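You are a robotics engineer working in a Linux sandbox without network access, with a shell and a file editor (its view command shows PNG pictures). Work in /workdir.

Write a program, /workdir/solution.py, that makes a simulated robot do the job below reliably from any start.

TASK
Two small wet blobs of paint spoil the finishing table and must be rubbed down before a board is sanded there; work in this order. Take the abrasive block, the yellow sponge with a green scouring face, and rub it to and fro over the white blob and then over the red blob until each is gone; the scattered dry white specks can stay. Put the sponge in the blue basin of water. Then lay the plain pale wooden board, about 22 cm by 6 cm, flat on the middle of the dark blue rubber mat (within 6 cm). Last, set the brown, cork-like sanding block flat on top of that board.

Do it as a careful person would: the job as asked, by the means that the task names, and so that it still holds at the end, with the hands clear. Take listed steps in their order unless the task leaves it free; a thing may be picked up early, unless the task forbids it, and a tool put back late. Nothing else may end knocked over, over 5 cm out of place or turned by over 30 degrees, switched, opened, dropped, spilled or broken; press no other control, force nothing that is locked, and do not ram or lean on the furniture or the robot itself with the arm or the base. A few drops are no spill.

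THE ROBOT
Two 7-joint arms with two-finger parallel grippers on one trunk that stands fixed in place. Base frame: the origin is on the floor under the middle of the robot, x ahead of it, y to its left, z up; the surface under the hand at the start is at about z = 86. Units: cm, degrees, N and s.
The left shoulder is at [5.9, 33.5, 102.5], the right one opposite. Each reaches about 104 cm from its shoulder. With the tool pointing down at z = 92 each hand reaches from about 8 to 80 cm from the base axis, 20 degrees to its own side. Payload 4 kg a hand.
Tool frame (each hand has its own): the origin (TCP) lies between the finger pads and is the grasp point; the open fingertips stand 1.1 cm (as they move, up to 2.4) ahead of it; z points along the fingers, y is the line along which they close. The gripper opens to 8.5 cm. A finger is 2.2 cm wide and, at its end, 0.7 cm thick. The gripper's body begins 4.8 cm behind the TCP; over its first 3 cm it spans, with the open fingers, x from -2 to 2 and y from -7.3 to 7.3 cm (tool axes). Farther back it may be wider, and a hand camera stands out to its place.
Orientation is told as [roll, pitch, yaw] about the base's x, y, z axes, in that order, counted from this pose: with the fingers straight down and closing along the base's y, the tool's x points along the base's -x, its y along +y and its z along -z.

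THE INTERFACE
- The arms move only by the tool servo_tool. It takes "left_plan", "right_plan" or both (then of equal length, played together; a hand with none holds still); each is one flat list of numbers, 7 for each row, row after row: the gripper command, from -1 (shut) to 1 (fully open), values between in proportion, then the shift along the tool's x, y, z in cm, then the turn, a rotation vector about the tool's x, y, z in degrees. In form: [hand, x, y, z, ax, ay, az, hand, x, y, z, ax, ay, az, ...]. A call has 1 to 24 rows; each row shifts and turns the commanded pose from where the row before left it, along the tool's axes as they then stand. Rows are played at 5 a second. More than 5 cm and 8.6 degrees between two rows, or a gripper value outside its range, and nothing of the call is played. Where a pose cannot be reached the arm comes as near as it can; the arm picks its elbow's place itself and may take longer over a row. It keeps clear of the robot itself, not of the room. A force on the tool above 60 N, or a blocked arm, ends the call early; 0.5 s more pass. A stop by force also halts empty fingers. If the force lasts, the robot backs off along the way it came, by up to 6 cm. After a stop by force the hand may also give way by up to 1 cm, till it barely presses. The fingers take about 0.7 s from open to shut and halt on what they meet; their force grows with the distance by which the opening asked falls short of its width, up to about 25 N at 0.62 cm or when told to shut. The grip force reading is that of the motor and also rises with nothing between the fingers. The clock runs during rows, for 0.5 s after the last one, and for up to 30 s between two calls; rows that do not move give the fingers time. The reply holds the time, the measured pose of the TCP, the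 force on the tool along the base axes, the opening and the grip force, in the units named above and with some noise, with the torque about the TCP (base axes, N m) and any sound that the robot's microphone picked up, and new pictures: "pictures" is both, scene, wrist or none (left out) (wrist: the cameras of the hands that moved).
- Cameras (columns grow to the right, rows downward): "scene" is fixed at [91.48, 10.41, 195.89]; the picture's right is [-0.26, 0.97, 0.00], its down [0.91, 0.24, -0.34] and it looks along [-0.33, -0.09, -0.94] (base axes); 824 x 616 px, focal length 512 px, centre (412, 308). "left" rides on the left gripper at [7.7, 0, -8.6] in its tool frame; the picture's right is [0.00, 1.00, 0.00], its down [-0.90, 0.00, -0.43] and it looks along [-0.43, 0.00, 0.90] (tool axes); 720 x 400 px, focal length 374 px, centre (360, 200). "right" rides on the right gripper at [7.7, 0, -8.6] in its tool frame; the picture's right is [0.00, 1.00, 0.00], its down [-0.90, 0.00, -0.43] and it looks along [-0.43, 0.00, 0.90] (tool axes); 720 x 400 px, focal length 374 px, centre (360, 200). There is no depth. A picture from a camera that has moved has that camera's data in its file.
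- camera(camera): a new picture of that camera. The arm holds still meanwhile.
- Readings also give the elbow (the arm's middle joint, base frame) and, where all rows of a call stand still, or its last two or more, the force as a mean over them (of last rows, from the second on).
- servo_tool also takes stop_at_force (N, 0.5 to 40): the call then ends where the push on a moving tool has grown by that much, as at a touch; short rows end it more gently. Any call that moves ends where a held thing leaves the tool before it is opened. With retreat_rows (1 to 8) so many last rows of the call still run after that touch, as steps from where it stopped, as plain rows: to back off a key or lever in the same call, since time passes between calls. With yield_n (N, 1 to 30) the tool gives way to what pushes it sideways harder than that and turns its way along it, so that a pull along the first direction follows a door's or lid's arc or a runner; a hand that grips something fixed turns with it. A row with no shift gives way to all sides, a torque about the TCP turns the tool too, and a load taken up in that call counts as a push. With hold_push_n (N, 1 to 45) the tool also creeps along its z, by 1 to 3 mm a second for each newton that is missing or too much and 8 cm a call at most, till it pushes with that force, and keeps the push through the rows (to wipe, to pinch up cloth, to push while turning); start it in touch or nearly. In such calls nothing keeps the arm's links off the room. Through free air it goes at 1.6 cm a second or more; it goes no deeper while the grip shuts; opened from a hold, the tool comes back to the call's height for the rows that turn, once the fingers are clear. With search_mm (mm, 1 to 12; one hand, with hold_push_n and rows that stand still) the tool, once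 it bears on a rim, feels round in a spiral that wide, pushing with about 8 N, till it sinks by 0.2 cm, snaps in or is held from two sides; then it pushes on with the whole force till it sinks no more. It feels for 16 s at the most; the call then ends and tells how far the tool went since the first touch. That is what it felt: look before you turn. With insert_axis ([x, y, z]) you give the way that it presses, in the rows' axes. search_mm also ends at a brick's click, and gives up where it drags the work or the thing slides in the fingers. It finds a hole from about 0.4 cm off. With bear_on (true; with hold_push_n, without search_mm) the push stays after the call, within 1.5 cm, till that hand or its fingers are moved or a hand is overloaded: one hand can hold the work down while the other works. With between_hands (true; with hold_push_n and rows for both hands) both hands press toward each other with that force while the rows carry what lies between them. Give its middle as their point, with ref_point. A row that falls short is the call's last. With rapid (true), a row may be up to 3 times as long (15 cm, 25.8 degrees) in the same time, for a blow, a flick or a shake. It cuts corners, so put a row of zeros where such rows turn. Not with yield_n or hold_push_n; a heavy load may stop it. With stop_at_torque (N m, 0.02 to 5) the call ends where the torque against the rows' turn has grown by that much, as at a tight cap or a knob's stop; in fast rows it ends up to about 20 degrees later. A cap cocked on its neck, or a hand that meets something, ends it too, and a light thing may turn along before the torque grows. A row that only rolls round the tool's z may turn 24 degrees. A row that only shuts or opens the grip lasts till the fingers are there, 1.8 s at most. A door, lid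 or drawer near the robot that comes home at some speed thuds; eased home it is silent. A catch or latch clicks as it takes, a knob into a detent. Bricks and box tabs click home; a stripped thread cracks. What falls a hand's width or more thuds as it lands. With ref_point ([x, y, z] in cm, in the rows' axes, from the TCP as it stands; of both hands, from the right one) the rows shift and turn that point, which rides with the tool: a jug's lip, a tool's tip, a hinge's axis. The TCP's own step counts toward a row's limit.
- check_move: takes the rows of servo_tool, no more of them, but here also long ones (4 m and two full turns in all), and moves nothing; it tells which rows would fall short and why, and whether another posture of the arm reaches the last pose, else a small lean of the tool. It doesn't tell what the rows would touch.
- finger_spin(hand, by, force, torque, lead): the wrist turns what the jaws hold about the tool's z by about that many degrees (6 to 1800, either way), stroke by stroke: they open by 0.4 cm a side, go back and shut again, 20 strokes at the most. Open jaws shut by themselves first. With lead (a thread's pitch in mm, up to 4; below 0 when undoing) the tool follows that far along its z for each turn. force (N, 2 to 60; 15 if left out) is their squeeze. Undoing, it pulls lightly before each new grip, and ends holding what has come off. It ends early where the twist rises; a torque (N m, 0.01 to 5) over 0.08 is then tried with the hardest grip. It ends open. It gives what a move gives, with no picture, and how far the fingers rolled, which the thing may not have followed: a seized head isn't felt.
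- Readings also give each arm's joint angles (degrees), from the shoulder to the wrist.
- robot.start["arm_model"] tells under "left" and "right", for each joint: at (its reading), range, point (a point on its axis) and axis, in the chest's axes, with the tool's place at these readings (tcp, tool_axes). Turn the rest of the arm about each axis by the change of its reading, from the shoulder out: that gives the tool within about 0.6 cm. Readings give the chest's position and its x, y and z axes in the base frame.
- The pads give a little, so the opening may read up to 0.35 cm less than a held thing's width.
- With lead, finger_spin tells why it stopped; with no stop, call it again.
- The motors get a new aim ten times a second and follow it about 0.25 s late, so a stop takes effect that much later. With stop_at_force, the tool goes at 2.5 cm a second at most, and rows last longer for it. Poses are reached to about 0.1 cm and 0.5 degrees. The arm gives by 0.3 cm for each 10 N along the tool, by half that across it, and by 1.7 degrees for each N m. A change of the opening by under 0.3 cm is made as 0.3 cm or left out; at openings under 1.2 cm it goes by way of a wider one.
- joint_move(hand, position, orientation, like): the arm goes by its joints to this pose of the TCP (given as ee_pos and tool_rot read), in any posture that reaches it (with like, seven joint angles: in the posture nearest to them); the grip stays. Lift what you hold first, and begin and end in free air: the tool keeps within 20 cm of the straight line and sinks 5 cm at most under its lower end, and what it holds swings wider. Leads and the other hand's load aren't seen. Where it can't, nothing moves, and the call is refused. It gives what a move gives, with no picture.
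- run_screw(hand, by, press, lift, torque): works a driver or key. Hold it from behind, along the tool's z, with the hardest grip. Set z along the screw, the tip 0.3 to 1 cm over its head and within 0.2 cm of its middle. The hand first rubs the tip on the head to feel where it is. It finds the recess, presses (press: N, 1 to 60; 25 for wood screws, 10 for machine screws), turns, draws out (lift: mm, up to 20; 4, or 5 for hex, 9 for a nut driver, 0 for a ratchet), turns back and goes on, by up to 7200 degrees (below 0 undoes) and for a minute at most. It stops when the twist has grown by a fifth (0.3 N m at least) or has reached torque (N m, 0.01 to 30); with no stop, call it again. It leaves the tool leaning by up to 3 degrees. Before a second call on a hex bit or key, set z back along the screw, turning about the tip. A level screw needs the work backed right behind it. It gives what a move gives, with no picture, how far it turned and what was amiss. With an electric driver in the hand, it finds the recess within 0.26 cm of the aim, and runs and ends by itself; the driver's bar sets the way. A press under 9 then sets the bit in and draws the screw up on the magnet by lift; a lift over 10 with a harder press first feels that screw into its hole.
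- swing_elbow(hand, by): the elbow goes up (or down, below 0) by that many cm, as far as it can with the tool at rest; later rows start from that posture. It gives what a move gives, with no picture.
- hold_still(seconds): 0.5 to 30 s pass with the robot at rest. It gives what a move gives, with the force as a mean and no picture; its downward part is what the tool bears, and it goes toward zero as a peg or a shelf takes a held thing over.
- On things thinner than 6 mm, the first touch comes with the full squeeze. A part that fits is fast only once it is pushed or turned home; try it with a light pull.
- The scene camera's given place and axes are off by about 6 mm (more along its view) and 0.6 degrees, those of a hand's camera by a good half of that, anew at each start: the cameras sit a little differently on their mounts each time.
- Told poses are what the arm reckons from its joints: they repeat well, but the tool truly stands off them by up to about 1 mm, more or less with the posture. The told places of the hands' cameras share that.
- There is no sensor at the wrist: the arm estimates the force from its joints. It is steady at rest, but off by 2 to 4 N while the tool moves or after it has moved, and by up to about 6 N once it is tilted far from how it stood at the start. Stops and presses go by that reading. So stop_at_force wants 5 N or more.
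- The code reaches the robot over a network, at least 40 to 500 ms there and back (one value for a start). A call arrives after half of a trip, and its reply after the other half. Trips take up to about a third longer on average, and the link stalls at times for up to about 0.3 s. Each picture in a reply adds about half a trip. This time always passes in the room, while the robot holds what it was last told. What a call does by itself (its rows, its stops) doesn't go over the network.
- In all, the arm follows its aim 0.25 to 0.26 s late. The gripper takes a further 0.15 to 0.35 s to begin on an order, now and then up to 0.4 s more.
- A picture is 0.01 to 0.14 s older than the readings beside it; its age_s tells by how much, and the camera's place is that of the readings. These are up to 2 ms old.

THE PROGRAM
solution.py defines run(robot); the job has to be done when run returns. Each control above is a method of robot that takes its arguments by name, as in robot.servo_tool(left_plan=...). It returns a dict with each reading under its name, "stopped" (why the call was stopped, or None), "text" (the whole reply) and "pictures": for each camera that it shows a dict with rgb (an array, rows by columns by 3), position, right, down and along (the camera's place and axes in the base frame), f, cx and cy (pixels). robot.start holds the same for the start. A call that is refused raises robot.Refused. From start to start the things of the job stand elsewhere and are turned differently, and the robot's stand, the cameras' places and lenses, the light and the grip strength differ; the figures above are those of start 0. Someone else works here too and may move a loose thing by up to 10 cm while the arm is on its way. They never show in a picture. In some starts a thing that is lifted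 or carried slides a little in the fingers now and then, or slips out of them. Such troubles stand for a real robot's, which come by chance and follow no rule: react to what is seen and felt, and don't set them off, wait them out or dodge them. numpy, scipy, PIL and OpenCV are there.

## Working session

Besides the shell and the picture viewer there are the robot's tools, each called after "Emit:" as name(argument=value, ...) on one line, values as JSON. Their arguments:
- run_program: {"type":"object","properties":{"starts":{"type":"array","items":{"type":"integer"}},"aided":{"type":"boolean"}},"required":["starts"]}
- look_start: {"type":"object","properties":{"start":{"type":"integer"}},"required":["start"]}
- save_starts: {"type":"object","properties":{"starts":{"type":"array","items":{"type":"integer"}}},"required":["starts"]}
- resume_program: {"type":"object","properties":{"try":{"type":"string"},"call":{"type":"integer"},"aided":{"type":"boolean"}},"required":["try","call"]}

Start 0 reads:
t: 0.0
left_ee_pos: [40.11, 22.48, 117.36]
left_tool_rot: [0.0, -0.1, -0.1]
left_wrist_force: [0.0, 0.0, 0.0]
left_wrist_torque: [0.0, 0.0, 0.0]
left_opening: 8.52
left_grip_force: 0.1
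left_joint angles: [-7.3, 7.7, -29.0, 75.9, 3.7, 97.3, 159.1]
left_elbow: [11.2, 34.3, 144.2]
right_ee_pos: [34.84, -14.26, 116.8]
right_tool_rot: [0.2, 0.0, 0.0]
right_wrist_force: [0.0, 0.0, 0.0]
right_wrist_torque: [0.0, 0.0, 0.0]
right_opening: 8.52
right_grip_force: 0.0
right_joint angles: [32.4, 4.2, -0.3, 79.8, -0.1, 95.9, 147.3]
right_elbow: [8.89, -31.8, 144.41]
chest position: [0.01, 0.0, 102.48]
chest axes: [[1.0, -0.0004, 0.0], [0.0004, 1.0, 0.0], [0.0, 0.0, 1.0]]
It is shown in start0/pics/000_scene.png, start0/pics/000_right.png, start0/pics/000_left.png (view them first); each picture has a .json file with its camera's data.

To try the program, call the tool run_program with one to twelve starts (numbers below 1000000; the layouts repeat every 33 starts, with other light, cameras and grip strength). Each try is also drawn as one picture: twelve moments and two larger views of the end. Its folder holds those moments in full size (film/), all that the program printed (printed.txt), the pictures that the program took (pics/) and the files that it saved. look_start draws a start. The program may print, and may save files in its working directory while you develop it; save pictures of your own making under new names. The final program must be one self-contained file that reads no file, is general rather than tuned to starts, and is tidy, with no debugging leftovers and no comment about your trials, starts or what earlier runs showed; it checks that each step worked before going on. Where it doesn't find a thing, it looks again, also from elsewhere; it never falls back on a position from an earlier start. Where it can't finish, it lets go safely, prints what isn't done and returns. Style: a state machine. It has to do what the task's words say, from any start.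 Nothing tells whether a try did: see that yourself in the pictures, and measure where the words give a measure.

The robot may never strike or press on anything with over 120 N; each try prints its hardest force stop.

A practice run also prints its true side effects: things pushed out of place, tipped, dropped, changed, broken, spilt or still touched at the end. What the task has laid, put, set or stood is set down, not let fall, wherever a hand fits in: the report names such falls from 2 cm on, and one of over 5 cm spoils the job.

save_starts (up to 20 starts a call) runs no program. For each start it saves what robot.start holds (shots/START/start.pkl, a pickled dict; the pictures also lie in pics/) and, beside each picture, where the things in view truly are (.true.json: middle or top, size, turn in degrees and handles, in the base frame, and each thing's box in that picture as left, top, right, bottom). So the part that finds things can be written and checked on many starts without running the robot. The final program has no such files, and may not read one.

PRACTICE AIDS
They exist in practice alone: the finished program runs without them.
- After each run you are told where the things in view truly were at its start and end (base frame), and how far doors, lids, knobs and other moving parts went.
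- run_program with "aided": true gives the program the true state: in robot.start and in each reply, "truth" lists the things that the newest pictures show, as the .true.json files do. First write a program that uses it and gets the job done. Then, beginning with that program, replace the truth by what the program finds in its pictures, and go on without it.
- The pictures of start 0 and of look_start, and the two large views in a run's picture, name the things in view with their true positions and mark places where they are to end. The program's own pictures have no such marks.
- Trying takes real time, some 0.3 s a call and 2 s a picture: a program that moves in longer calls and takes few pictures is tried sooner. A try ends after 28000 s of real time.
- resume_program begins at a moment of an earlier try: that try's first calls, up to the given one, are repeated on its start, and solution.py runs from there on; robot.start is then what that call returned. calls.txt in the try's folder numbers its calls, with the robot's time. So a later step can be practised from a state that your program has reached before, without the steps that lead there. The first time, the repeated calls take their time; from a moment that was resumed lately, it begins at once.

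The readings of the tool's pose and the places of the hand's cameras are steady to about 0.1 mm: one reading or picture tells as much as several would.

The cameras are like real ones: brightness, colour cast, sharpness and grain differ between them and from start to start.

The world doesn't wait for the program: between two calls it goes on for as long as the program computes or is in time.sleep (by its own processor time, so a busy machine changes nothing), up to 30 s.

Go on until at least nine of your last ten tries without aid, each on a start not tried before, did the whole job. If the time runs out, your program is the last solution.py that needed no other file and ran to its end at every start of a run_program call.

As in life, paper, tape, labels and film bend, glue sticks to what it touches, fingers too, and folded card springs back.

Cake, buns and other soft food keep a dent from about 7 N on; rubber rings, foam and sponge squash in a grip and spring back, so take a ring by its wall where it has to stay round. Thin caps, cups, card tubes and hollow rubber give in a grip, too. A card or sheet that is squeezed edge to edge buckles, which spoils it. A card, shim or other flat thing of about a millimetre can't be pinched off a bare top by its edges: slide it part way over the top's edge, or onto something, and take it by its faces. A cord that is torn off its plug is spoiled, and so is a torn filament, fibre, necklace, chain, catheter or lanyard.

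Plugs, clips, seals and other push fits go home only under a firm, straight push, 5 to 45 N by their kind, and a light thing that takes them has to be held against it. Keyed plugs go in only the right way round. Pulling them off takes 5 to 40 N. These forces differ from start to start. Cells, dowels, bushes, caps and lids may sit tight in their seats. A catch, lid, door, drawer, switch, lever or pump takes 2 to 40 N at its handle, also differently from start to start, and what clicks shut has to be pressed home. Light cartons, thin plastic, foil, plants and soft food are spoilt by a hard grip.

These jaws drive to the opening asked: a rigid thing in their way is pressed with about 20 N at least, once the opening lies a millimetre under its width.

```bash
cd /workdir; ls -laR . | head -50; cat start0/pics/*.json; nproc; python3 -c "import cv2, scipy, numpy; print(cv2.__version__, scipy.__version__, numpy.__version__)"; pip list 2>/dev/null
```

```text
.:
total 16
drwxr-xr-x  4 agent agent 4096 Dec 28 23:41 .
drwxr-xr-x 22 root  root  4096 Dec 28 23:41 ..
drwxr-xr-x  2 agent agent 4096 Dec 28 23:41 pics
drwxr-xr-x  3 agent agent 4096 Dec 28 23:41 start0

./pics:
total 8
drwxr-xr-x 2 agent agent 4096 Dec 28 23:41 .
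drwxr-xr-x 4 agent agent 4096 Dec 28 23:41 ..

./start0:
total 12
drwxr-xr-x 3 agent agent 4096 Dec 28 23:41 .
drwxr-xr-x 4 agent agent 4096 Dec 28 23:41 ..
drwxr-xr-x 2 agent agent 4096 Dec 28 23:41 pics

./start0/pics:
total 1444
drwxr-xr-x 2 agent agent   4096 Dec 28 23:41 .
drwxr-xr-x 3 agent agent   4096 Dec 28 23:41 ..
-rw-r--r-- 1 agent agent    193 Jan  1  1970 000_left.json
-rw-r--r-- 1 agent agent 337970 Jan  1  1970 000_left.png
-rw-r--r-- 1 agent agent    195 Jan  1  1970 000_right.json
-rw-r--r-- 1 agent agent 381905 Jan  1  1970 000_right.png
-rw-r--r-- 1 agent agent    196 Jan  1  1970 000_scene.json
-rw-r--r-- 1 agent agent 730100 Jan  1  1970 000_scene.png
{"position": [32.44, 22.47, 125.9], "right": [-0.0001, 1.0, 0.0007], "down": [0.9021, -0.0002, 0.4315], "along": [0.4315, 0.0007, -0.9021], "f": 374.0, "cx": 360.0, "cy": 200.0, "age_s": 0.048}{"position": [27.15, -14.23, 125.41], "right": [-0.0007, 1.0, 0.0043], "down": [0.9022, -0.0012, 0.4314], "along": [0.4314, 0.0042, -0.9022], "f": 374.0, "cx": 360.0, "cy": 200.0, "age_s": 0.035}{"position": [91.48, 10.41, 195.89], "right": [-0.2557, 0.9668, 0.0], "down": [0.9096, 0.2406, -0.3387], "along": [-0.3275, -0.0866, -0.9409], "f": 512.1, "cx": 412.0, "cy": 308.0, "age_s": 0.102}2
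4.12.0 1.16.1 2.3.5
```

View /workdir/start0/pics/000_scene.png

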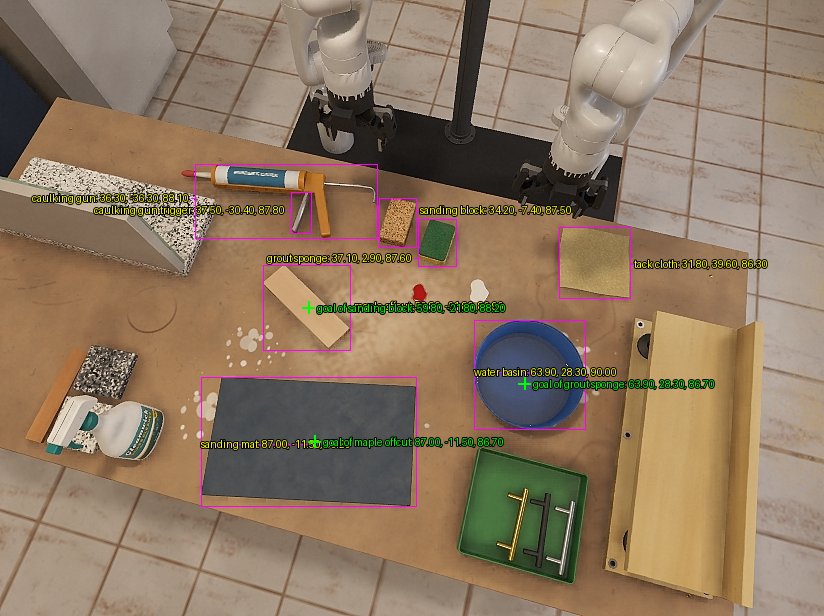

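View /workdir/start0/pics/000_right.png

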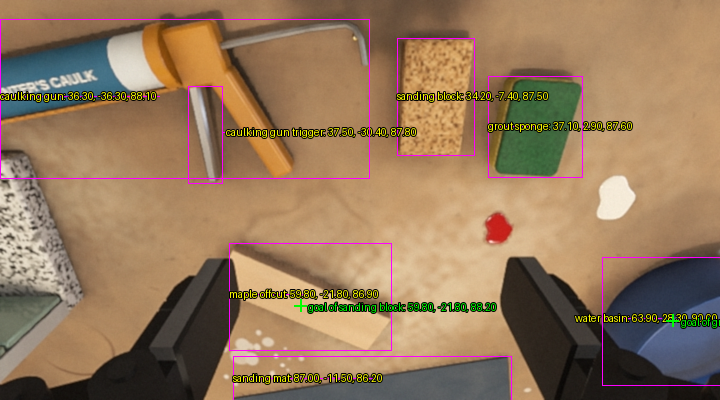

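View /workdir/start0/pics/000_left.png

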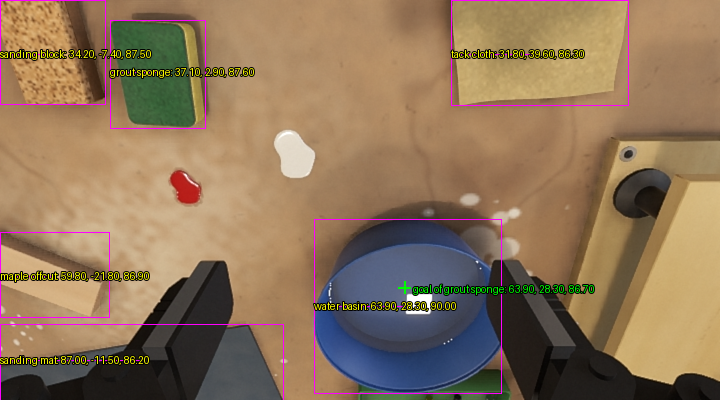

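Emit:
save_starts(starts=[0,1,2,3,4,5,6,7,8,9,10,11,12,13,14,15,16,17,18,19])

```text
shots/0: start.pkl, pics/000_scene.true.json, pics/000_right.true.json, pics/000_left.true.json
shots/1: start.pkl, pics/000_scene.true.json, pics/000_right.true.json, pics/000_left.true.json
shots/2: start.pkl, pics/000_scene.true.json, pics/000_right.true.json, pics/000_left.true.json
shots/3: start.pkl, pics/000_scene.true.json, pics/000_right.true.json, pics/000_left.true.json
shots/4: start.pkl, pics/000_scene.true.json, pics/000_right.true.json, pics/000_left.true.json
shots/5: start.pkl, pics/000_scene.true.json, pics/000_right.true.json, pics/000_left.true.json
shots/6: start.pkl, pics/000_scene.true.json, pics/000_right.true.json, pics/000_left.true.json
shots/7: start.pkl, pics/000_scene.true.json, pics/000_right.true.json, pics/000_left.true.json
shots/8: start.pkl, pics/000_scene.true.json, pics/000_right.true.json, pics/000_left.true.json
shots/9: start.pkl, pics/000_scene.true.json, pics/000_right.true.json, pics/000_left.true.json
shots/10: start.pkl, pics/000_scene.true.json, pics/000_right.true.json, pics/000_left.true.json
shots/11: start.pkl, pics/000_scene.true.json, pics/000_right.true.json, pics/000_left.true.json
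shots/12: start.pkl, pics/000_scene.true.json, pics/000_right.true.json, pics/000_left.true.json
shots/13: start.pkl, pics/000_scene.true.json, pics/000_right.true.json, pics/000_left.true.json
shots/14: start.pkl, pics/000_scene.true.json, pics/000_right.true.json, pics/000_left.true.json
shots/15: start.pkl, pics/000_scene.true.json, pics/000_right.true.json, pics/000_left.true.json
shots/16: start.pkl, pics/000_scene.true.json, pics/000_right.true.json, pics/000_left.true.json
shots/17: start.pkl, pics/000_scene.true.json, pics/000_right.true.json, pics/000_left.true.json
shots/18: start.pkl, pics/000_scene.true.json, pics/000_right.true.json, pics/000_left.true.json
shots/19: start.pkl, pics/000_scene.true.json, pics/000_right.true.json, pics/000_left.true.json
```

```bash
cd /workdir; ls -R shots/0; cat shots/0/pics/000_scene.true.json; echo; python3 -c "
import pickle
s=pickle.load(open('shots/0/start.pkl','rb'))
for k,v in s.items():
    if k=='pictures':
        for c,p in v.items():
            print(c,{kk:(vv.shape if kk=='rgb' else vv) for kk,vv in p.items()})
    else: print(k, repr(v))
"
```

```text
shots/0:
pics
start.pkl

shots/0/pics:
000_left.json
000_left.png
000_left.true.json
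000_right.json
000_right.png
000_right.true.json
000_scene.json
000_scene.png
000_scene.true.json
{"time_s": 0.0, "things": [{"name": "grout sponge", "centre": [37.1, 2.9, 87.6], "corners": [[41.4, -0.4, 88.9], [41.8, 5.6, 86.3], [32.8, 6.2, 86.3], [32.4, 0.2, 87.7]], "top_z": 89.2, "box": [418, 219, 456, 266]}, {"name": "water basin", "centre": [63.9, 28.3, 90.0], "size": [22.4, 21.8, 8.1], "yaw": -4.0, "tilt": 0, "foot_top_z": [86.0, 94.1], "box": [474, 320, 585, 429]}, {"name": "maple offcut", "centre": [59.8, -21.8, 86.9], "size": [22.0, 6.4, 1.9], "yaw": -120.0, "tilt": 0, "foot_top_z": [86.0, 87.9], "box": [263, 265, 350, 350]}, {"name": "sanding mat", "centre": [87.0, -11.5, 86.2], "size": [42.0, 24.0, 0.4], "yaw": 102.0, "tilt": 0, "foot_top_z": [86.0, 86.4], "box": [201, 377, 416, 506]}, {"name": "sanding block", "centre": [34.2, -7.4, 87.5], "size": [11.0, 6.2, 3.0], "yaw": 0.0, "tilt": 0, "foot_top_z": [86.0, 89.0], "box": [379, 198, 416, 247]}, {"name": "caulking gun trigger", "centre": [37.5, -30.4, 87.8], "handles": [[39.8, -30.5, 87.6]], "moves": "turns", "axis": [0.12, 0.02, 0.99], "pivot": [31.5, -30.1, 88.6], "now": -0.0, "shut_open": [0.0, 20.0], "box": [291, 192, 311, 233]}, {"name": "tack cloth", "centre": [31.8, 39.6, 86.3], "corners": [[24.8, 31.2, 86.3], [40.4, 32.9, 86.4], [39.0, 48.6, 86.4], [23.4, 46.9, 86.3]], "top_z": 86.5, "own_corners": [[39.0, 48.6, 86.4], [23.4, 46.9, 86.3], [24.8, 31.2, 86.3], [40.4, 32.9, 86.4]], "lies_open": 1.0, "box": [559, 227, 630, 298]}, {"name": "caulking gun", "centre": [36.3, -36.3, 88.1], "size": [5.4, 16.5, 46.5], "yaw": 10.0, "tilt": 90, "foot_top_z": [84.4, 91.8], "handles": [[36.8, -25.1, 87.8]], "box": [195, 164, 377, 238]}]}
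stopped None
text 't: 0.0\nleft_ee_pos: [40.11, 22.48, 117.36]\nleft_tool_rot: [0.0, -0.1, -0.1]\nleft_wrist_force: [0.0, 0.0, 0.0]\nleft_wrist_torque: [0.0, 0.0, 0.0]\nleft_opening: 8.52\nleft_grip_force: 0.1\nleft_joint angles: [-7.3, 7.7, -29.0, 75.9, 3.7, 97.3, 159.1]\nleft_elbow: [11.2, 34.3, 144.2]\nright_ee_pos: [34.84, -14.26, 116.8]\nright_tool_rot: [0.2, 0.0, 0.0]\nright_wrist_force: [0.0, 0.0, 0.0]\nright_wrist_torque: [0.0, 0.0, 0.0]\nright_opening: 8.52\nright_grip_force: 0.0\nright_joint angles: [32.4, 4.2, -0.3, 79.8, -0.1, 95.9, 147.3]\nright_elbow: [8.89, -31.8, 144.41]\nchest position: [0.01, 0.0, 102.48]\nchest axes: [[1.0, -0.0004, 0.0], [0.0004, 1.0, 0.0], [0.0, 0.0, 1.0]]'
t 0.0
left_ee_pos [40.11, 22.48, 117.36]
left_tool_rot [0.0, -0.1, -0.1]
left_wrist_force [0.0, 0.0, 0.0]
left_wrist_torque [0.0, 0.0, 0.0]
left_opening 8.52
left_grip_force 0.1
left_joint angles [-7.3, 7.7, -29.0, 75.9, 3.7, 97.3, 159.1]
left_elbow [11.2, 34.3, 144.2]
right_ee_pos [34.84, -14.26, 116.8]
right_tool_rot [0.2, 0.0, 0.0]
right_wrist_force [0.0, 0.0, 0.0]
right_wrist_torque [0.0, 0.0, 0.0]
right_opening 8.52
right_grip_force 0.0
right_joint angles [32.4, 4.2, -0.3, 79.8, -0.1, 95.9, 147.3]
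right_elbow [8.89, -31.8, 144.41]
chest position [0.01, 0.0, 102.48]
chest axes [[1.0, -0.0004, 0.0], [0.0004, 1.0, 0.0], [0.0, 0.0, 1.0]]
scene {'position': array([ 91.48,  10.41, 195.89]), 'right': array([-0.2557,  0.9668,  0.    ]), 'down': array([ 0.9096,  0.2406, -0.3387]), 'along': array([-0.3275, -0.0866, -0.9409]), 'f': 512.1, 'cx': 412.0, 'cy': 308.0, 'age_s': 0.102, 'rgb': (616, 824, 3)}
right {'position': array([ 27.15, -14.23, 125.41]), 'right': array([-7.0e-04,  1.0e+00,  4.3e-03]), 'down': array([ 0.9022, -0.0012,  0.4314]), 'along': array([ 0.4314,  0.0042, -0.9022]), 'f': 374.0, 'cx': 360.0, 'cy': 200.0, 'age_s': 0.035, 'rgb': (400, 720, 3)}
left {'position': array([ 32.44,  22.47, 125.9 ]), 'right': array([-1.e-04,  1.e+00,  7.e-04]), 'down': array([ 9.021e-01, -2.000e-04,  4.315e-01]), 'along': array([ 4.315e-01,  7.000e-04, -9.021e-01]), 'f': 374.0, 'cx': 360.0, 'cy': 200.0, 'age_s': 0.048, 'rgb': (400, 720, 3)}
arm_model {'left': {'at': [-7.31, 7.69, -28.95, 75.88, 3.72, 97.3, 159.09], 'range': [[-175.0, 175.0], [-126.0, 126.0], [-175.0, 175.0], [2.0, 145.0], [-175.0, 175.0], [-117.0, 117.0], [-175.0, 175.0]], 'point': [[6.0, 33.0, -12.84], [5.93, 33.53, 0.0], [8.64, 34.52, 20.85], [11.2, 34.29, 41.74], [30.27, 26.31, 44.45], [40.08, 22.54, 45.81], [40.09, 22.51, 29.07]], 'axis': [[0.0, 0.0, -1.0], [-0.1272, 0.9919, 0.0], [0.1327, 0.017, 0.991], [0.3645, 0.929, -0.0647], [0.9262, -0.3545, 0.1283], [0.3575, 0.9339, -0.0004], [0.001, -0.0008, -1.0]], 'slides': [False, False, False, False, False, False, False], 'tcp': [40.11, 22.5, 14.86], 'tool_axes': [[-1.0, 0.0007, -0.001], [0.0007, 1.0, -0.0008], [0.001, -0.0008, -1.0]]}, 'right': {'at': [32.37, 4.19, -0.32, 79.8, -0.1, 95.89, 147.3], 'range': [[-175.0, 175.0], [-126.0, 126.0], [-175.0, 175.0], [2.0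, 145.0], [-175.0, 175.0], [-117.0, 117.0], [-175.0, 175.0]], 'point': [[6.0, -33.0, -12.84], [6.29, -33.45, 0.0], [7.93, -33.17, 20.98], [8.88, -31.81, 41.96], [25.98, -20.08, 44.15], [34.84, -14.37, 45.25], [34.84, -14.31, 28.51]], 'axis': [[0.0, 0.0, 1.0], [-0.5354, 0.8446, 0.0], [-0.0617, -0.0391, -0.9973], [-0.5401, 0.8416, 0.0004], [-0.837, -0.5371, -0.1047], [-0.5403, 0.8415, 0.0021], [-0.0007, -0.003, 1.0]], 'slides': [False, False, False, False, False, False, False], 'tcp': [34.85, -14.27, 14.31], 'tool_axes': [[-1.0, 0.0, -0.0007], [0.0, 1.0, 0.003], [0.0007, 0.003, -1.0]]}}
```

Emit:
save_starts(starts=[20,21,22,23,24,25,26,27,28,29,30,31,32,33,34,35,36,37,38,39])

```text
shots/20: start.pkl, pics/000_scene.true.json, pics/000_right.true.json, pics/000_left.true.json
shots/21: start.pkl, pics/000_scene.true.json, pics/000_right.true.json, pics/000_left.true.json
shots/22: start.pkl, pics/000_scene.true.json, pics/000_right.true.json, pics/000_left.true.json
shots/23: start.pkl, pics/000_scene.true.json, pics/000_right.true.json, pics/000_left.true.json
shots/24: start.pkl, pics/000_scene.true.json, pics/000_right.true.json, pics/000_left.true.json
shots/25: start.pkl, pics/000_scene.true.json, pics/000_right.true.json, pics/000_left.true.json
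shots/26: start.pkl, pics/000_scene.true.json, pics/000_right.true.json, pics/000_left.true.json
shots/27: start.pkl, pics/000_scene.true.json, pics/000_right.true.json, pics/000_left.true.json
shots/28: start.pkl, pics/000_scene.true.json, pics/000_right.true.json, pics/000_left.true.json
shots/29: start.pkl, pics/000_scene.true.json, pics/000_right.true.json, pics/000_left.true.json
shots/30: start.pkl, pics/000_scene.true.json, pics/000_right.true.json, pics/000_left.true.json
shots/31: start.pkl, pics/000_scene.true.json, pics/000_right.true.json, pics/000_left.true.json
shots/32: start.pkl, pics/000_scene.true.json, pics/000_right.true.json, pics/000_left.true.json
shots/33: start.pkl, pics/000_scene.true.json, pics/000_right.true.json, pics/000_left.true.json
shots/34: start.pkl, pics/000_scene.true.json, pics/000_right.true.json, pics/000_left.true.json
shots/35: start.pkl, pics/000_scene.true.json, pics/000_right.true.json, pics/000_left.true.json
shots/36: start.pkl, pics/000_scene.true.json, pics/000_right.true.json, pics/000_left.true.json
shots/37: start.pkl, pics/000_scene.true.json, pics/000_right.true.json, pics/000_left.true.json
shots/38: start.pkl, pics/000_scene.true.json, pics/000_right.true.json, pics/000_left.true.json
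shots/39: start.pkl, pics/000_scene.true.json, pics/000_right.true.json, pics/000_left.true.json
```

```bash
cd /workdir; mkdir -p dev view; cat > dev/mont.py <<'E'
import sys, cv2, numpy as np
def mont(files, out, cols=2, scale=1.0, labels=None):
    ims=[]
    for i,f in enumerate(files):
        im=cv2.imread(f) if isinstance(f,str) else f.copy()
        im=cv2.resize(im,None,fx=scale,fy=scale,interpolation=cv2.INTER_AREA if scale<1 else cv2.INTER_CUBIC)
        if labels: cv2.putText(im,str(labels[i]),(5,20),0,0.7,(0,255,255),2)
        ims.append(im)
    h=max(i.shape[0] for i in ims); w=max(i.shape[1] for i in ims)
    rows=(len(ims)+cols-1)//cols
    M=np.zeros((rows*h,cols*w,3),np.uint8)
    for i,im in enumerate(ims):
        M[i//cols*h:i//cols*h+im.shape[0], i%cols*w:i%cols*w+im.shape[1]]=im
    cv2.imwrite(out,M)
E
python3 -c "
import sys; sys.path.insert(0,'dev')
from mont import mont
for k in range(0,20,6):
    ids=list(range(k,min(k+6,20)))
    mont([f'shots/{i}/pics/000_scene.png' for i in ids],f'view/m{k}.png',cols=3,scale=0.8,labels=ids)
"
```

```text
(no output)
```

View /workdir/view/m0.png

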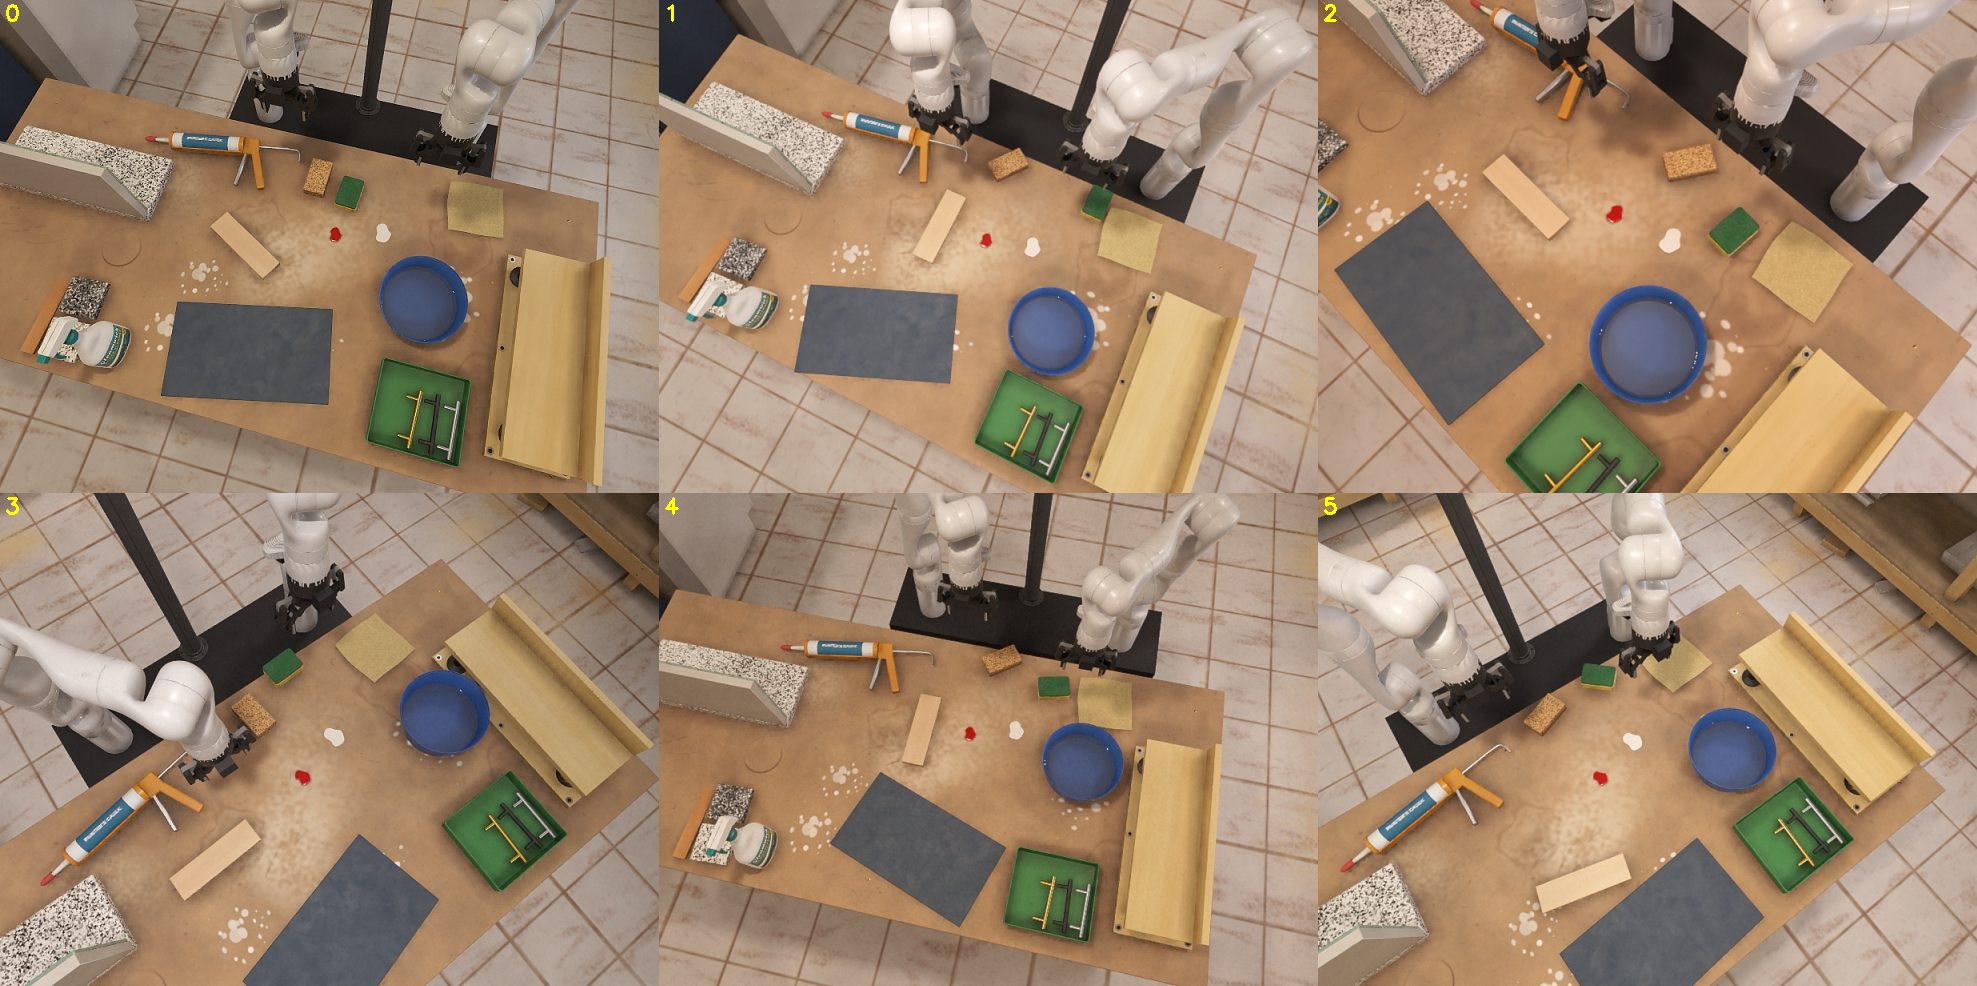

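View /workdir/view/m6.png

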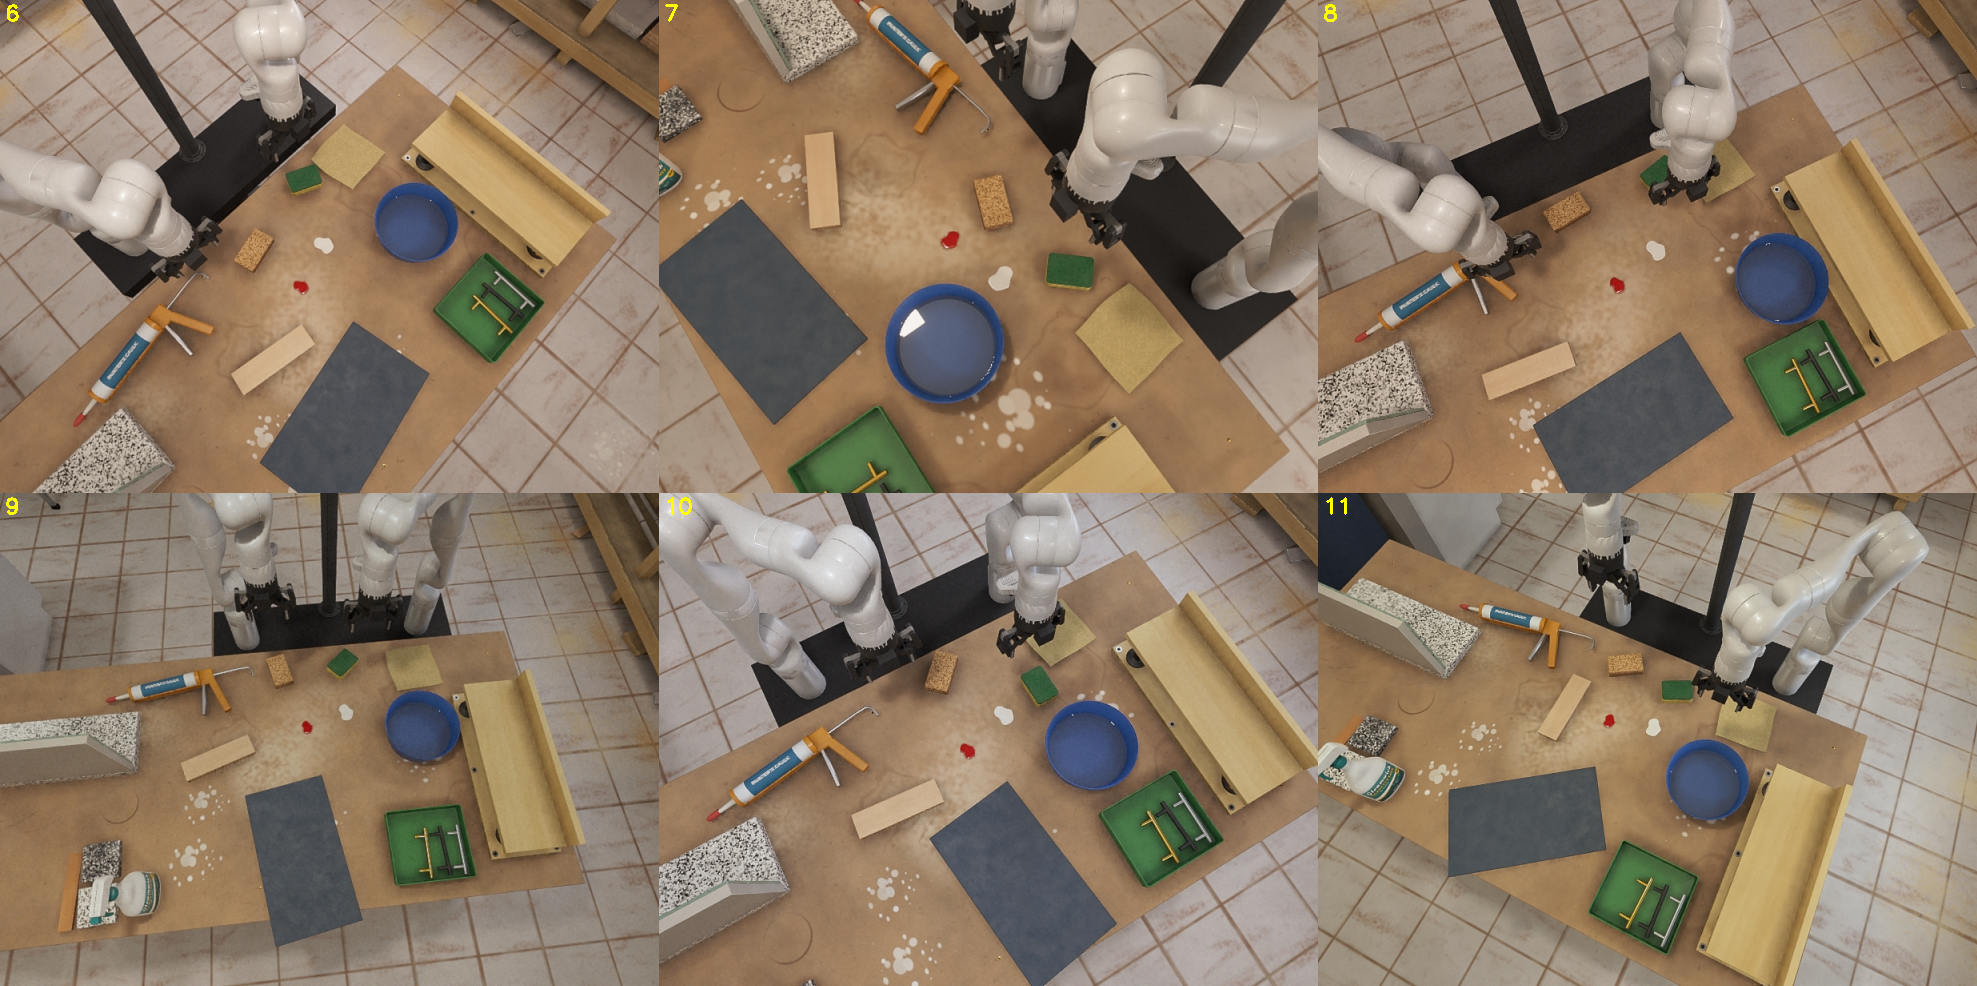

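```bash
cd /workdir; cat > dev/tab.py <<'E'
import json,pickle,sys,numpy as np
for i in range(40):
    s=pickle.load(open(f'shots/{i}/start.pkl','rb'))
    T={t['name']:t for t in json.load(open(f'shots/{i}/pics/000_scene.true.json'))['things']}
    def f(n):
        t=T.get(n)
        if not t: return 'NONE'
        if 'corners' in t:
            c=np.array(t['corners']); e=[c[1]-c[0],c[2]-c[1]]; e.sort(key=lambda v:-np.hypot(*v[:2]))
            return '(%.0f,%.0f,%.1f) %.1fx%.1f y%.0f'%(*t['centre'][:2],t['top_z'],np.hypot(*e[0][:2]),np.hypot(*e[1][:2]),np.degrees(np.arctan2(e[0][1],e[0][0]))%180)
        return '(%.0f,%.0f) %s y%.0f'%(*t['centre'][:2],'x'.join(map(str,t['size'])),t['yaw']%180)
    print(i,'z',T['sanding mat']['foot_top_z'][0],'S',f('grout sponge'),'Ba',f('water basin'),'Bo',f('maple offcut'),'M',f('sanding mat'),'Bl',f('sanding block'))
E
python3 dev/tab.py
```

```text
0 z 86.0 S (37,3,89.2) 9.0x6.0 y176 Ba (64,28) 22.4x21.8x8.1 y176 Bo (60,-22) 22.0x6.4x1.9 y60 M (87,-12) 42.0x24.0x0.4 y102 Bl (34,-7) 11.0x6.2x3.0 y0
1 z 86.0 S (26,17,89.2) 8.9x6.0 y179 Ba (66,18) 22.4x21.8x8.1 y176 Bo (52,-22) 22.0x6.4x1.9 y0 M (86,-24) 42.0x24.0x0.4 y111 Bl (26,-12) 11.0x6.2x3.0 y142
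2 z 86.0 S (36,19,89.2) 8.9x6.0 y175 Ba (66,22) 22.4x21.8x8.1 y172 Bo (61,-20) 22.0x6.4x1.9 y88 M (90,-16) 42.0x24.0x0.4 y85 Bl (30,1) 11.0x6.2x3.0 y146
3 z 86.0 S (22,15,89.2) 8.9x5.9 y93 Ba (59,40) 22.4x21.8x8.1 y63 Bo (54,-26) 22.0x6.4x1.9 y93 M (86,-13) 42.0x24.0x0.4 y104 Bl (29,1) 11.0x6.2x3.0 y6
4 z 86.0 S (36,14,89.2) 8.9x6.1 y104 Ba (59,25) 22.4x21.8x8.1 y8 Bo (57,-22) 22.0x6.4x1.9 y0 M (90,-15) 42.0x24.0x0.4 y71 Bl (30,-4) 11.0x6.2x3.0 y127
5 z 86.0 S (24,13,89.2) 8.9x5.9 y48 Ba (65,28) 22.4x21.8x8.1 y168 Bo (70,-21) 22.0x6.4x1.9 y76 M (91,-12) 42.0x24.0x0.4 y94 Bl (26,-6) 11.0x6.2x3.0 y110
6 z 86.0 S (33,15,89.2) 8.9x6.0 y65 Ba (66,26) 22.4x21.8x8.1 y178 Bo (64,-26) 22.0x6.4x1.9 y79 M (87,-23) 42.0x24.0x0.4 y100 Bl (39,-10) 11.0x6.2x3.0 y104
7 z 86.0 S (34,12,89.2) 8.9x5.9 y138 Ba (63,10) 22.4x21.8x8.1 y90 Bo (65,-35) 22.0x6.4x1.9 y63 M (90,-19) 42.0x24.0x0.4 y99 Bl (38,-9) 11.0x6.2x3.0 y68
8 z 86.0 S (28,20,89.2) 9.0x5.9 y105 Ba (67,34) 22.4x21.8x8.1 y86 Bo (60,-31) 22.0x6.4x1.9 y86 M (82,-14) 42.0x24.0x0.4 y96 Bl (27,-7) 11.0x6.2x3.0 y97
9 z 86.0 S (29,1,89.2) 8.9x5.9 y132 Ba (56,22) 22.4x21.8x8.1 y109 Bo (58,-41) 22.0x6.4x1.9 y109 M (89,-18) 42.0x24.0x0.4 y10 Bl (29,-20) 11.0x6.2x3.0 y14
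10 z 86.0 S (44,22,89.2) 8.9x6.0 y1 Ba (65,23) 22.4x21.8x8.1 y176 Bo (55,-25) 22.0x6.4x1.9 y85 M (84,-7) 42.0x24.0x0.4 y7 Bl (28,1) 11.0x6.2x3.0 y137
11 z 86.0 S (33,2,89.2) 8.9x6.0 y117 Ba (56,21) 22.4x21.8x8.1 y179 Bo (52,-27) 22.0x6.4x1.9 y0 M (86,-20) 42.0x24.0x0.4 y125 Bl (31,-17) 11.0x6.2x3.0 y121
12 z 86.0 S (36,12,89.2) 9.0x5.9 y102 Ba (63,29) 22.4x21.8x8.1 y104 Bo (52,-22) 22.0x6.4x1.9 y0 M (85,-26) 42.0x24.0x0.4 y98 Bl (27,-10) 11.0x6.2x3.0 y32
13 z 86.0 S (38,-4,89.2) 8.9x6.0 y119 Ba (67,25) 22.4x21.8x8.1 y78 Bo (57,-27) 22.0x6.4x1.9 y0 M (82,-10) 42.0x24.0x0.4 y1 Bl (35,-21) 11.0x6.2x3.0 y3
14 z 86.0 S (37,5,89.2) 8.9x6.0 y140 Ba (61,28) 22.4x21.8x8.1 y154 Bo (71,-31) 22.0x6.4x1.9 y78 M (98,-12) 42.0x24.0x0.4 y85 Bl (35,-13) 11.0x6.2x3.0 y44
15 z 86.0 S (29,14,89.2) 9.0x6.0 y129 Ba (61,26) 22.4x21.8x8.1 y0 Bo (57,-22) 22.0x6.4x1.9 y0 M (97,-25) 42.0x24.0x0.4 y72 Bl (35,0) 11.0x6.2x3.0 y32
16 z 86.0 S (29,14,89.2) 9.0x6.0 y151 Ba (62,23) 22.4x21.8x8.1 y0 Bo (52,-22) 22.0x6.4x1.9 y0 M (89,-4) 42.0x24.0x0.4 y6 Bl (26,-14) 11.0x6.2x3.0 y153
17 z 86.0 S (39,1,89.2) 8.9x6.0 y164 Ba (70,28) 22.4x21.8x8.1 y87 Bo (62,-31) 22.0x6.4x1.9 y73 M (92,-6) 42.0x24.0x0.4 y90 Bl (48,21) 11.0x6.2x3.0 y14
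18 z 86.0 S (28,19,89.2) 8.9x6.0 y56 Ba (65,31) 22.4x21.8x8.1 y177 Bo (52,-17) 22.0x6.4x1.9 y0 M (81,-14) 42.0x24.0x0.4 y102 Bl (33,-2) 11.0x6.2x3.0 y119
19 z 86.0 S (36,8,89.2) 9.0x6.0 y96 Ba (61,21) 22.4x21.8x8.1 y97 Bo (58,-41) 22.0x6.4x1.9 y116 M (88,-33) 42.0x24.0x0.4 y178 Bl (26,-17) 11.0x6.2x3.0 y127
20 z 86.0 S (33,11,89.2) 8.9x6.0 y117 Ba (56,26) 22.4x21.8x8.1 y113 Bo (52,-22) 22.0x6.4x1.9 y0 M (91,-14) 42.0x24.0x0.4 y106 Bl (35,-13) 11.0x6.2x3.0 y98
21 z 86.0 S (44,-16,89.2) 9.0x6.0 y6 Ba (62,20) 22.4x21.8x8.1 y169 Bo (57,-27) 22.0x6.4x1.9 y0 M (84,-7) 42.0x24.0x0.4 y179 Bl (31,-14) 11.0x6.2x3.0 y124
22 z 86.0 S (26,11,89.2) 8.9x6.0 y130 Ba (62,25) 22.4x21.8x8.1 y102 Bo (52,-22) 22.0x6.4x1.9 y0 M (82,-23) 42.0x24.0x0.4 y101 Bl (25,-14) 11.0x6.2x3.0 y45
23 z 86.0 S (26,14,89.2) 8.9x6.0 y10 Ba (54,31) 22.4x21.8x8.1 y77 Bo (52,-17) 22.0x6.4x1.9 y0 M (81,-9) 42.0x24.0x0.4 y100 Bl (26,1) 11.0x6.2x3.0 y111
24 z 86.0 S (30,5,89.2) 8.9x6.0 y170 Ba (63,23) 22.4x21.8x8.1 y59 Bo (70,-8) 22.0x6.4x1.9 y84 M (96,-23) 42.0x24.0x0.4 y81 Bl (36,-11) 11.0x6.2x3.0 y99
25 z 86.0 S (29,10,89.2) 9.0x5.9 y122 Ba (62,34) 22.4x21.8x8.1 y151 Bo (67,-26) 22.0x6.4x1.9 y99 M (92,-17) 42.0x24.0x0.4 y94 Bl (34,-3) 11.0x6.2x3.0 y15
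26 z 86.0 S (34,8,89.2) 8.9x5.9 y174 Ba (63,29) 22.4x21.8x8.1 y139 Bo (57,-22) 22.0x6.4x1.9 y0 M (89,-20) 42.0x24.0x0.4 y83 Bl (36,-8) 11.0x6.2x3.0 y98
27 z 86.0 S (42,-10,89.2) 8.9x5.9 y132 Ba (58,27) 22.4x21.8x8.1 y177 Bo (60,-30) 22.0x6.4x1.9 y82 M (87,-18) 42.0x24.0x0.4 y99 Bl (30,-3) 11.0x6.2x3.0 y111
28 z 86.0 S (82,-21,89.2) 8.9x6.0 y4 Ba (64,-34) 22.4x21.8x8.1 y176 Bo (73,17) 22.0x6.4x1.9 y0 M (38,24) 42.0x24.0x0.4 y176 Bl (91,-3) 11.0x6.2x3.0 y11
29 z 86.0 S (33,2,89.2) 8.9x6.0 y89 Ba (60,22) 22.4x21.8x8.1 y115 Bo (52,-27) 22.0x6.4x1.9 y0 M (85,-20) 42.0x24.0x0.4 y88 Bl (29,-7) 11.0x6.2x3.0 y176
30 z 86.0 S (25,9,89.2) 9.0x6.0 y79 Ba (63,26) 22.4x21.8x8.1 y172 Bo (52,-22) 22.0x6.4x1.9 y0 M (86,-24) 42.0x24.0x0.4 y121 Bl (33,-8) 11.0x6.2x3.0 y157
31 z 86.0 S (34,12,89.2) 8.9x6.1 y40 Ba (63,32) 22.4x21.8x8.1 y153 Bo (58,-35) 22.0x6.4x1.9 y69 M (88,-12) 42.0x24.0x0.4 y95 Bl (36,-8) 11.0x6.2x3.0 y113
32 z 86.0 S (27,4,89.2) 9.0x5.9 y7 Ba (57,30) 22.4x21.8x8.1 y93 Bo (59,-29) 22.0x6.4x1.9 y102 M (88,-13) 42.0x24.0x0.4 y84 Bl (26,-14) 11.0x6.2x3.0 y14
33 z 86.0 S (37,3,89.2) 9.0x6.0 y176 Ba (64,28) 22.4x21.8x8.1 y176 Bo (60,-22) 22.0x6.4x1.9 y60 M (87,-12) 42.0x24.0x0.4 y102 Bl (34,-7) 11.0x6.2x3.0 y0
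34 z 86.0 S (26,17,89.2) 8.9x6.0 y179 Ba (66,18) 22.4x21.8x8.1 y176 Bo (52,-22) 22.0x6.4x1.9 y0 M (86,-24) 42.0x24.0x0.4 y111 Bl (26,-12) 11.0x6.2x3.0 y142
35 z 86.0 S (36,19,89.2) 9.0x5.9 y174 Ba (66,22) 22.4x21.8x8.1 y172 Bo (61,-20) 22.0x6.4x1.9 y88 M (90,-16) 42.0x24.0x0.4 y85 Bl (30,1) 11.0x6.2x3.0 y146
36 z 86.0 S (22,15,89.2) 8.9x5.9 y93 Ba (59,40) 22.4x21.8x8.1 y63 Bo (54,-26) 22.0x6.4x1.9 y93 M (86,-13) 42.0x24.0x0.4 y104 Bl (29,1) 11.0x6.2x3.0 y6
37 z 86.0 S (36,14,89.2) 8.9x6.1 y104 Ba (59,25) 22.4x21.8x8.1 y8 Bo (57,-22) 22.0x6.4x1.9 y0 M (90,-15) 42.0x24.0x0.4 y71 Bl (30,-4) 11.0x6.2x3.0 y127
38 z 86.0 S (24,13,89.2) 8.9x5.9 y48 Ba (65,28) 22.4x21.8x8.1 y168 Bo (70,-21) 22.0x6.4x1.9 y76 M (91,-12) 42.0x24.0x0.4 y94 Bl (26,-6) 11.0x6.2x3.0 y111
39 z 86.0 S (33,15,89.2) 8.9x6.0 y65 Ba (66,26) 22.4x21.8x8.1 y178 Bo (64,-26) 22.0x6.4x1.9 y79 M (87,-23) 42.0x24.0x0.4 y100 Bl (39,-10) 11.0x6.2x3.0 y104
```

```bash
cd /workdir; python3 -c "
import sys; sys.path.insert(0,'dev')
from mont import mont
ids=list(range(12,24))
mont([f'shots/{i}/pics/000_scene.png' for i in ids],f'view/m12.png',cols=4,scale=0.6,labels=ids)
ids=list(range(24,36))
mont([f'shots/{i}/pics/000_scene.png' for i in ids],f'view/m24.png',cols=4,scale=0.6,labels=ids)
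"
```

```text
(no output)
```

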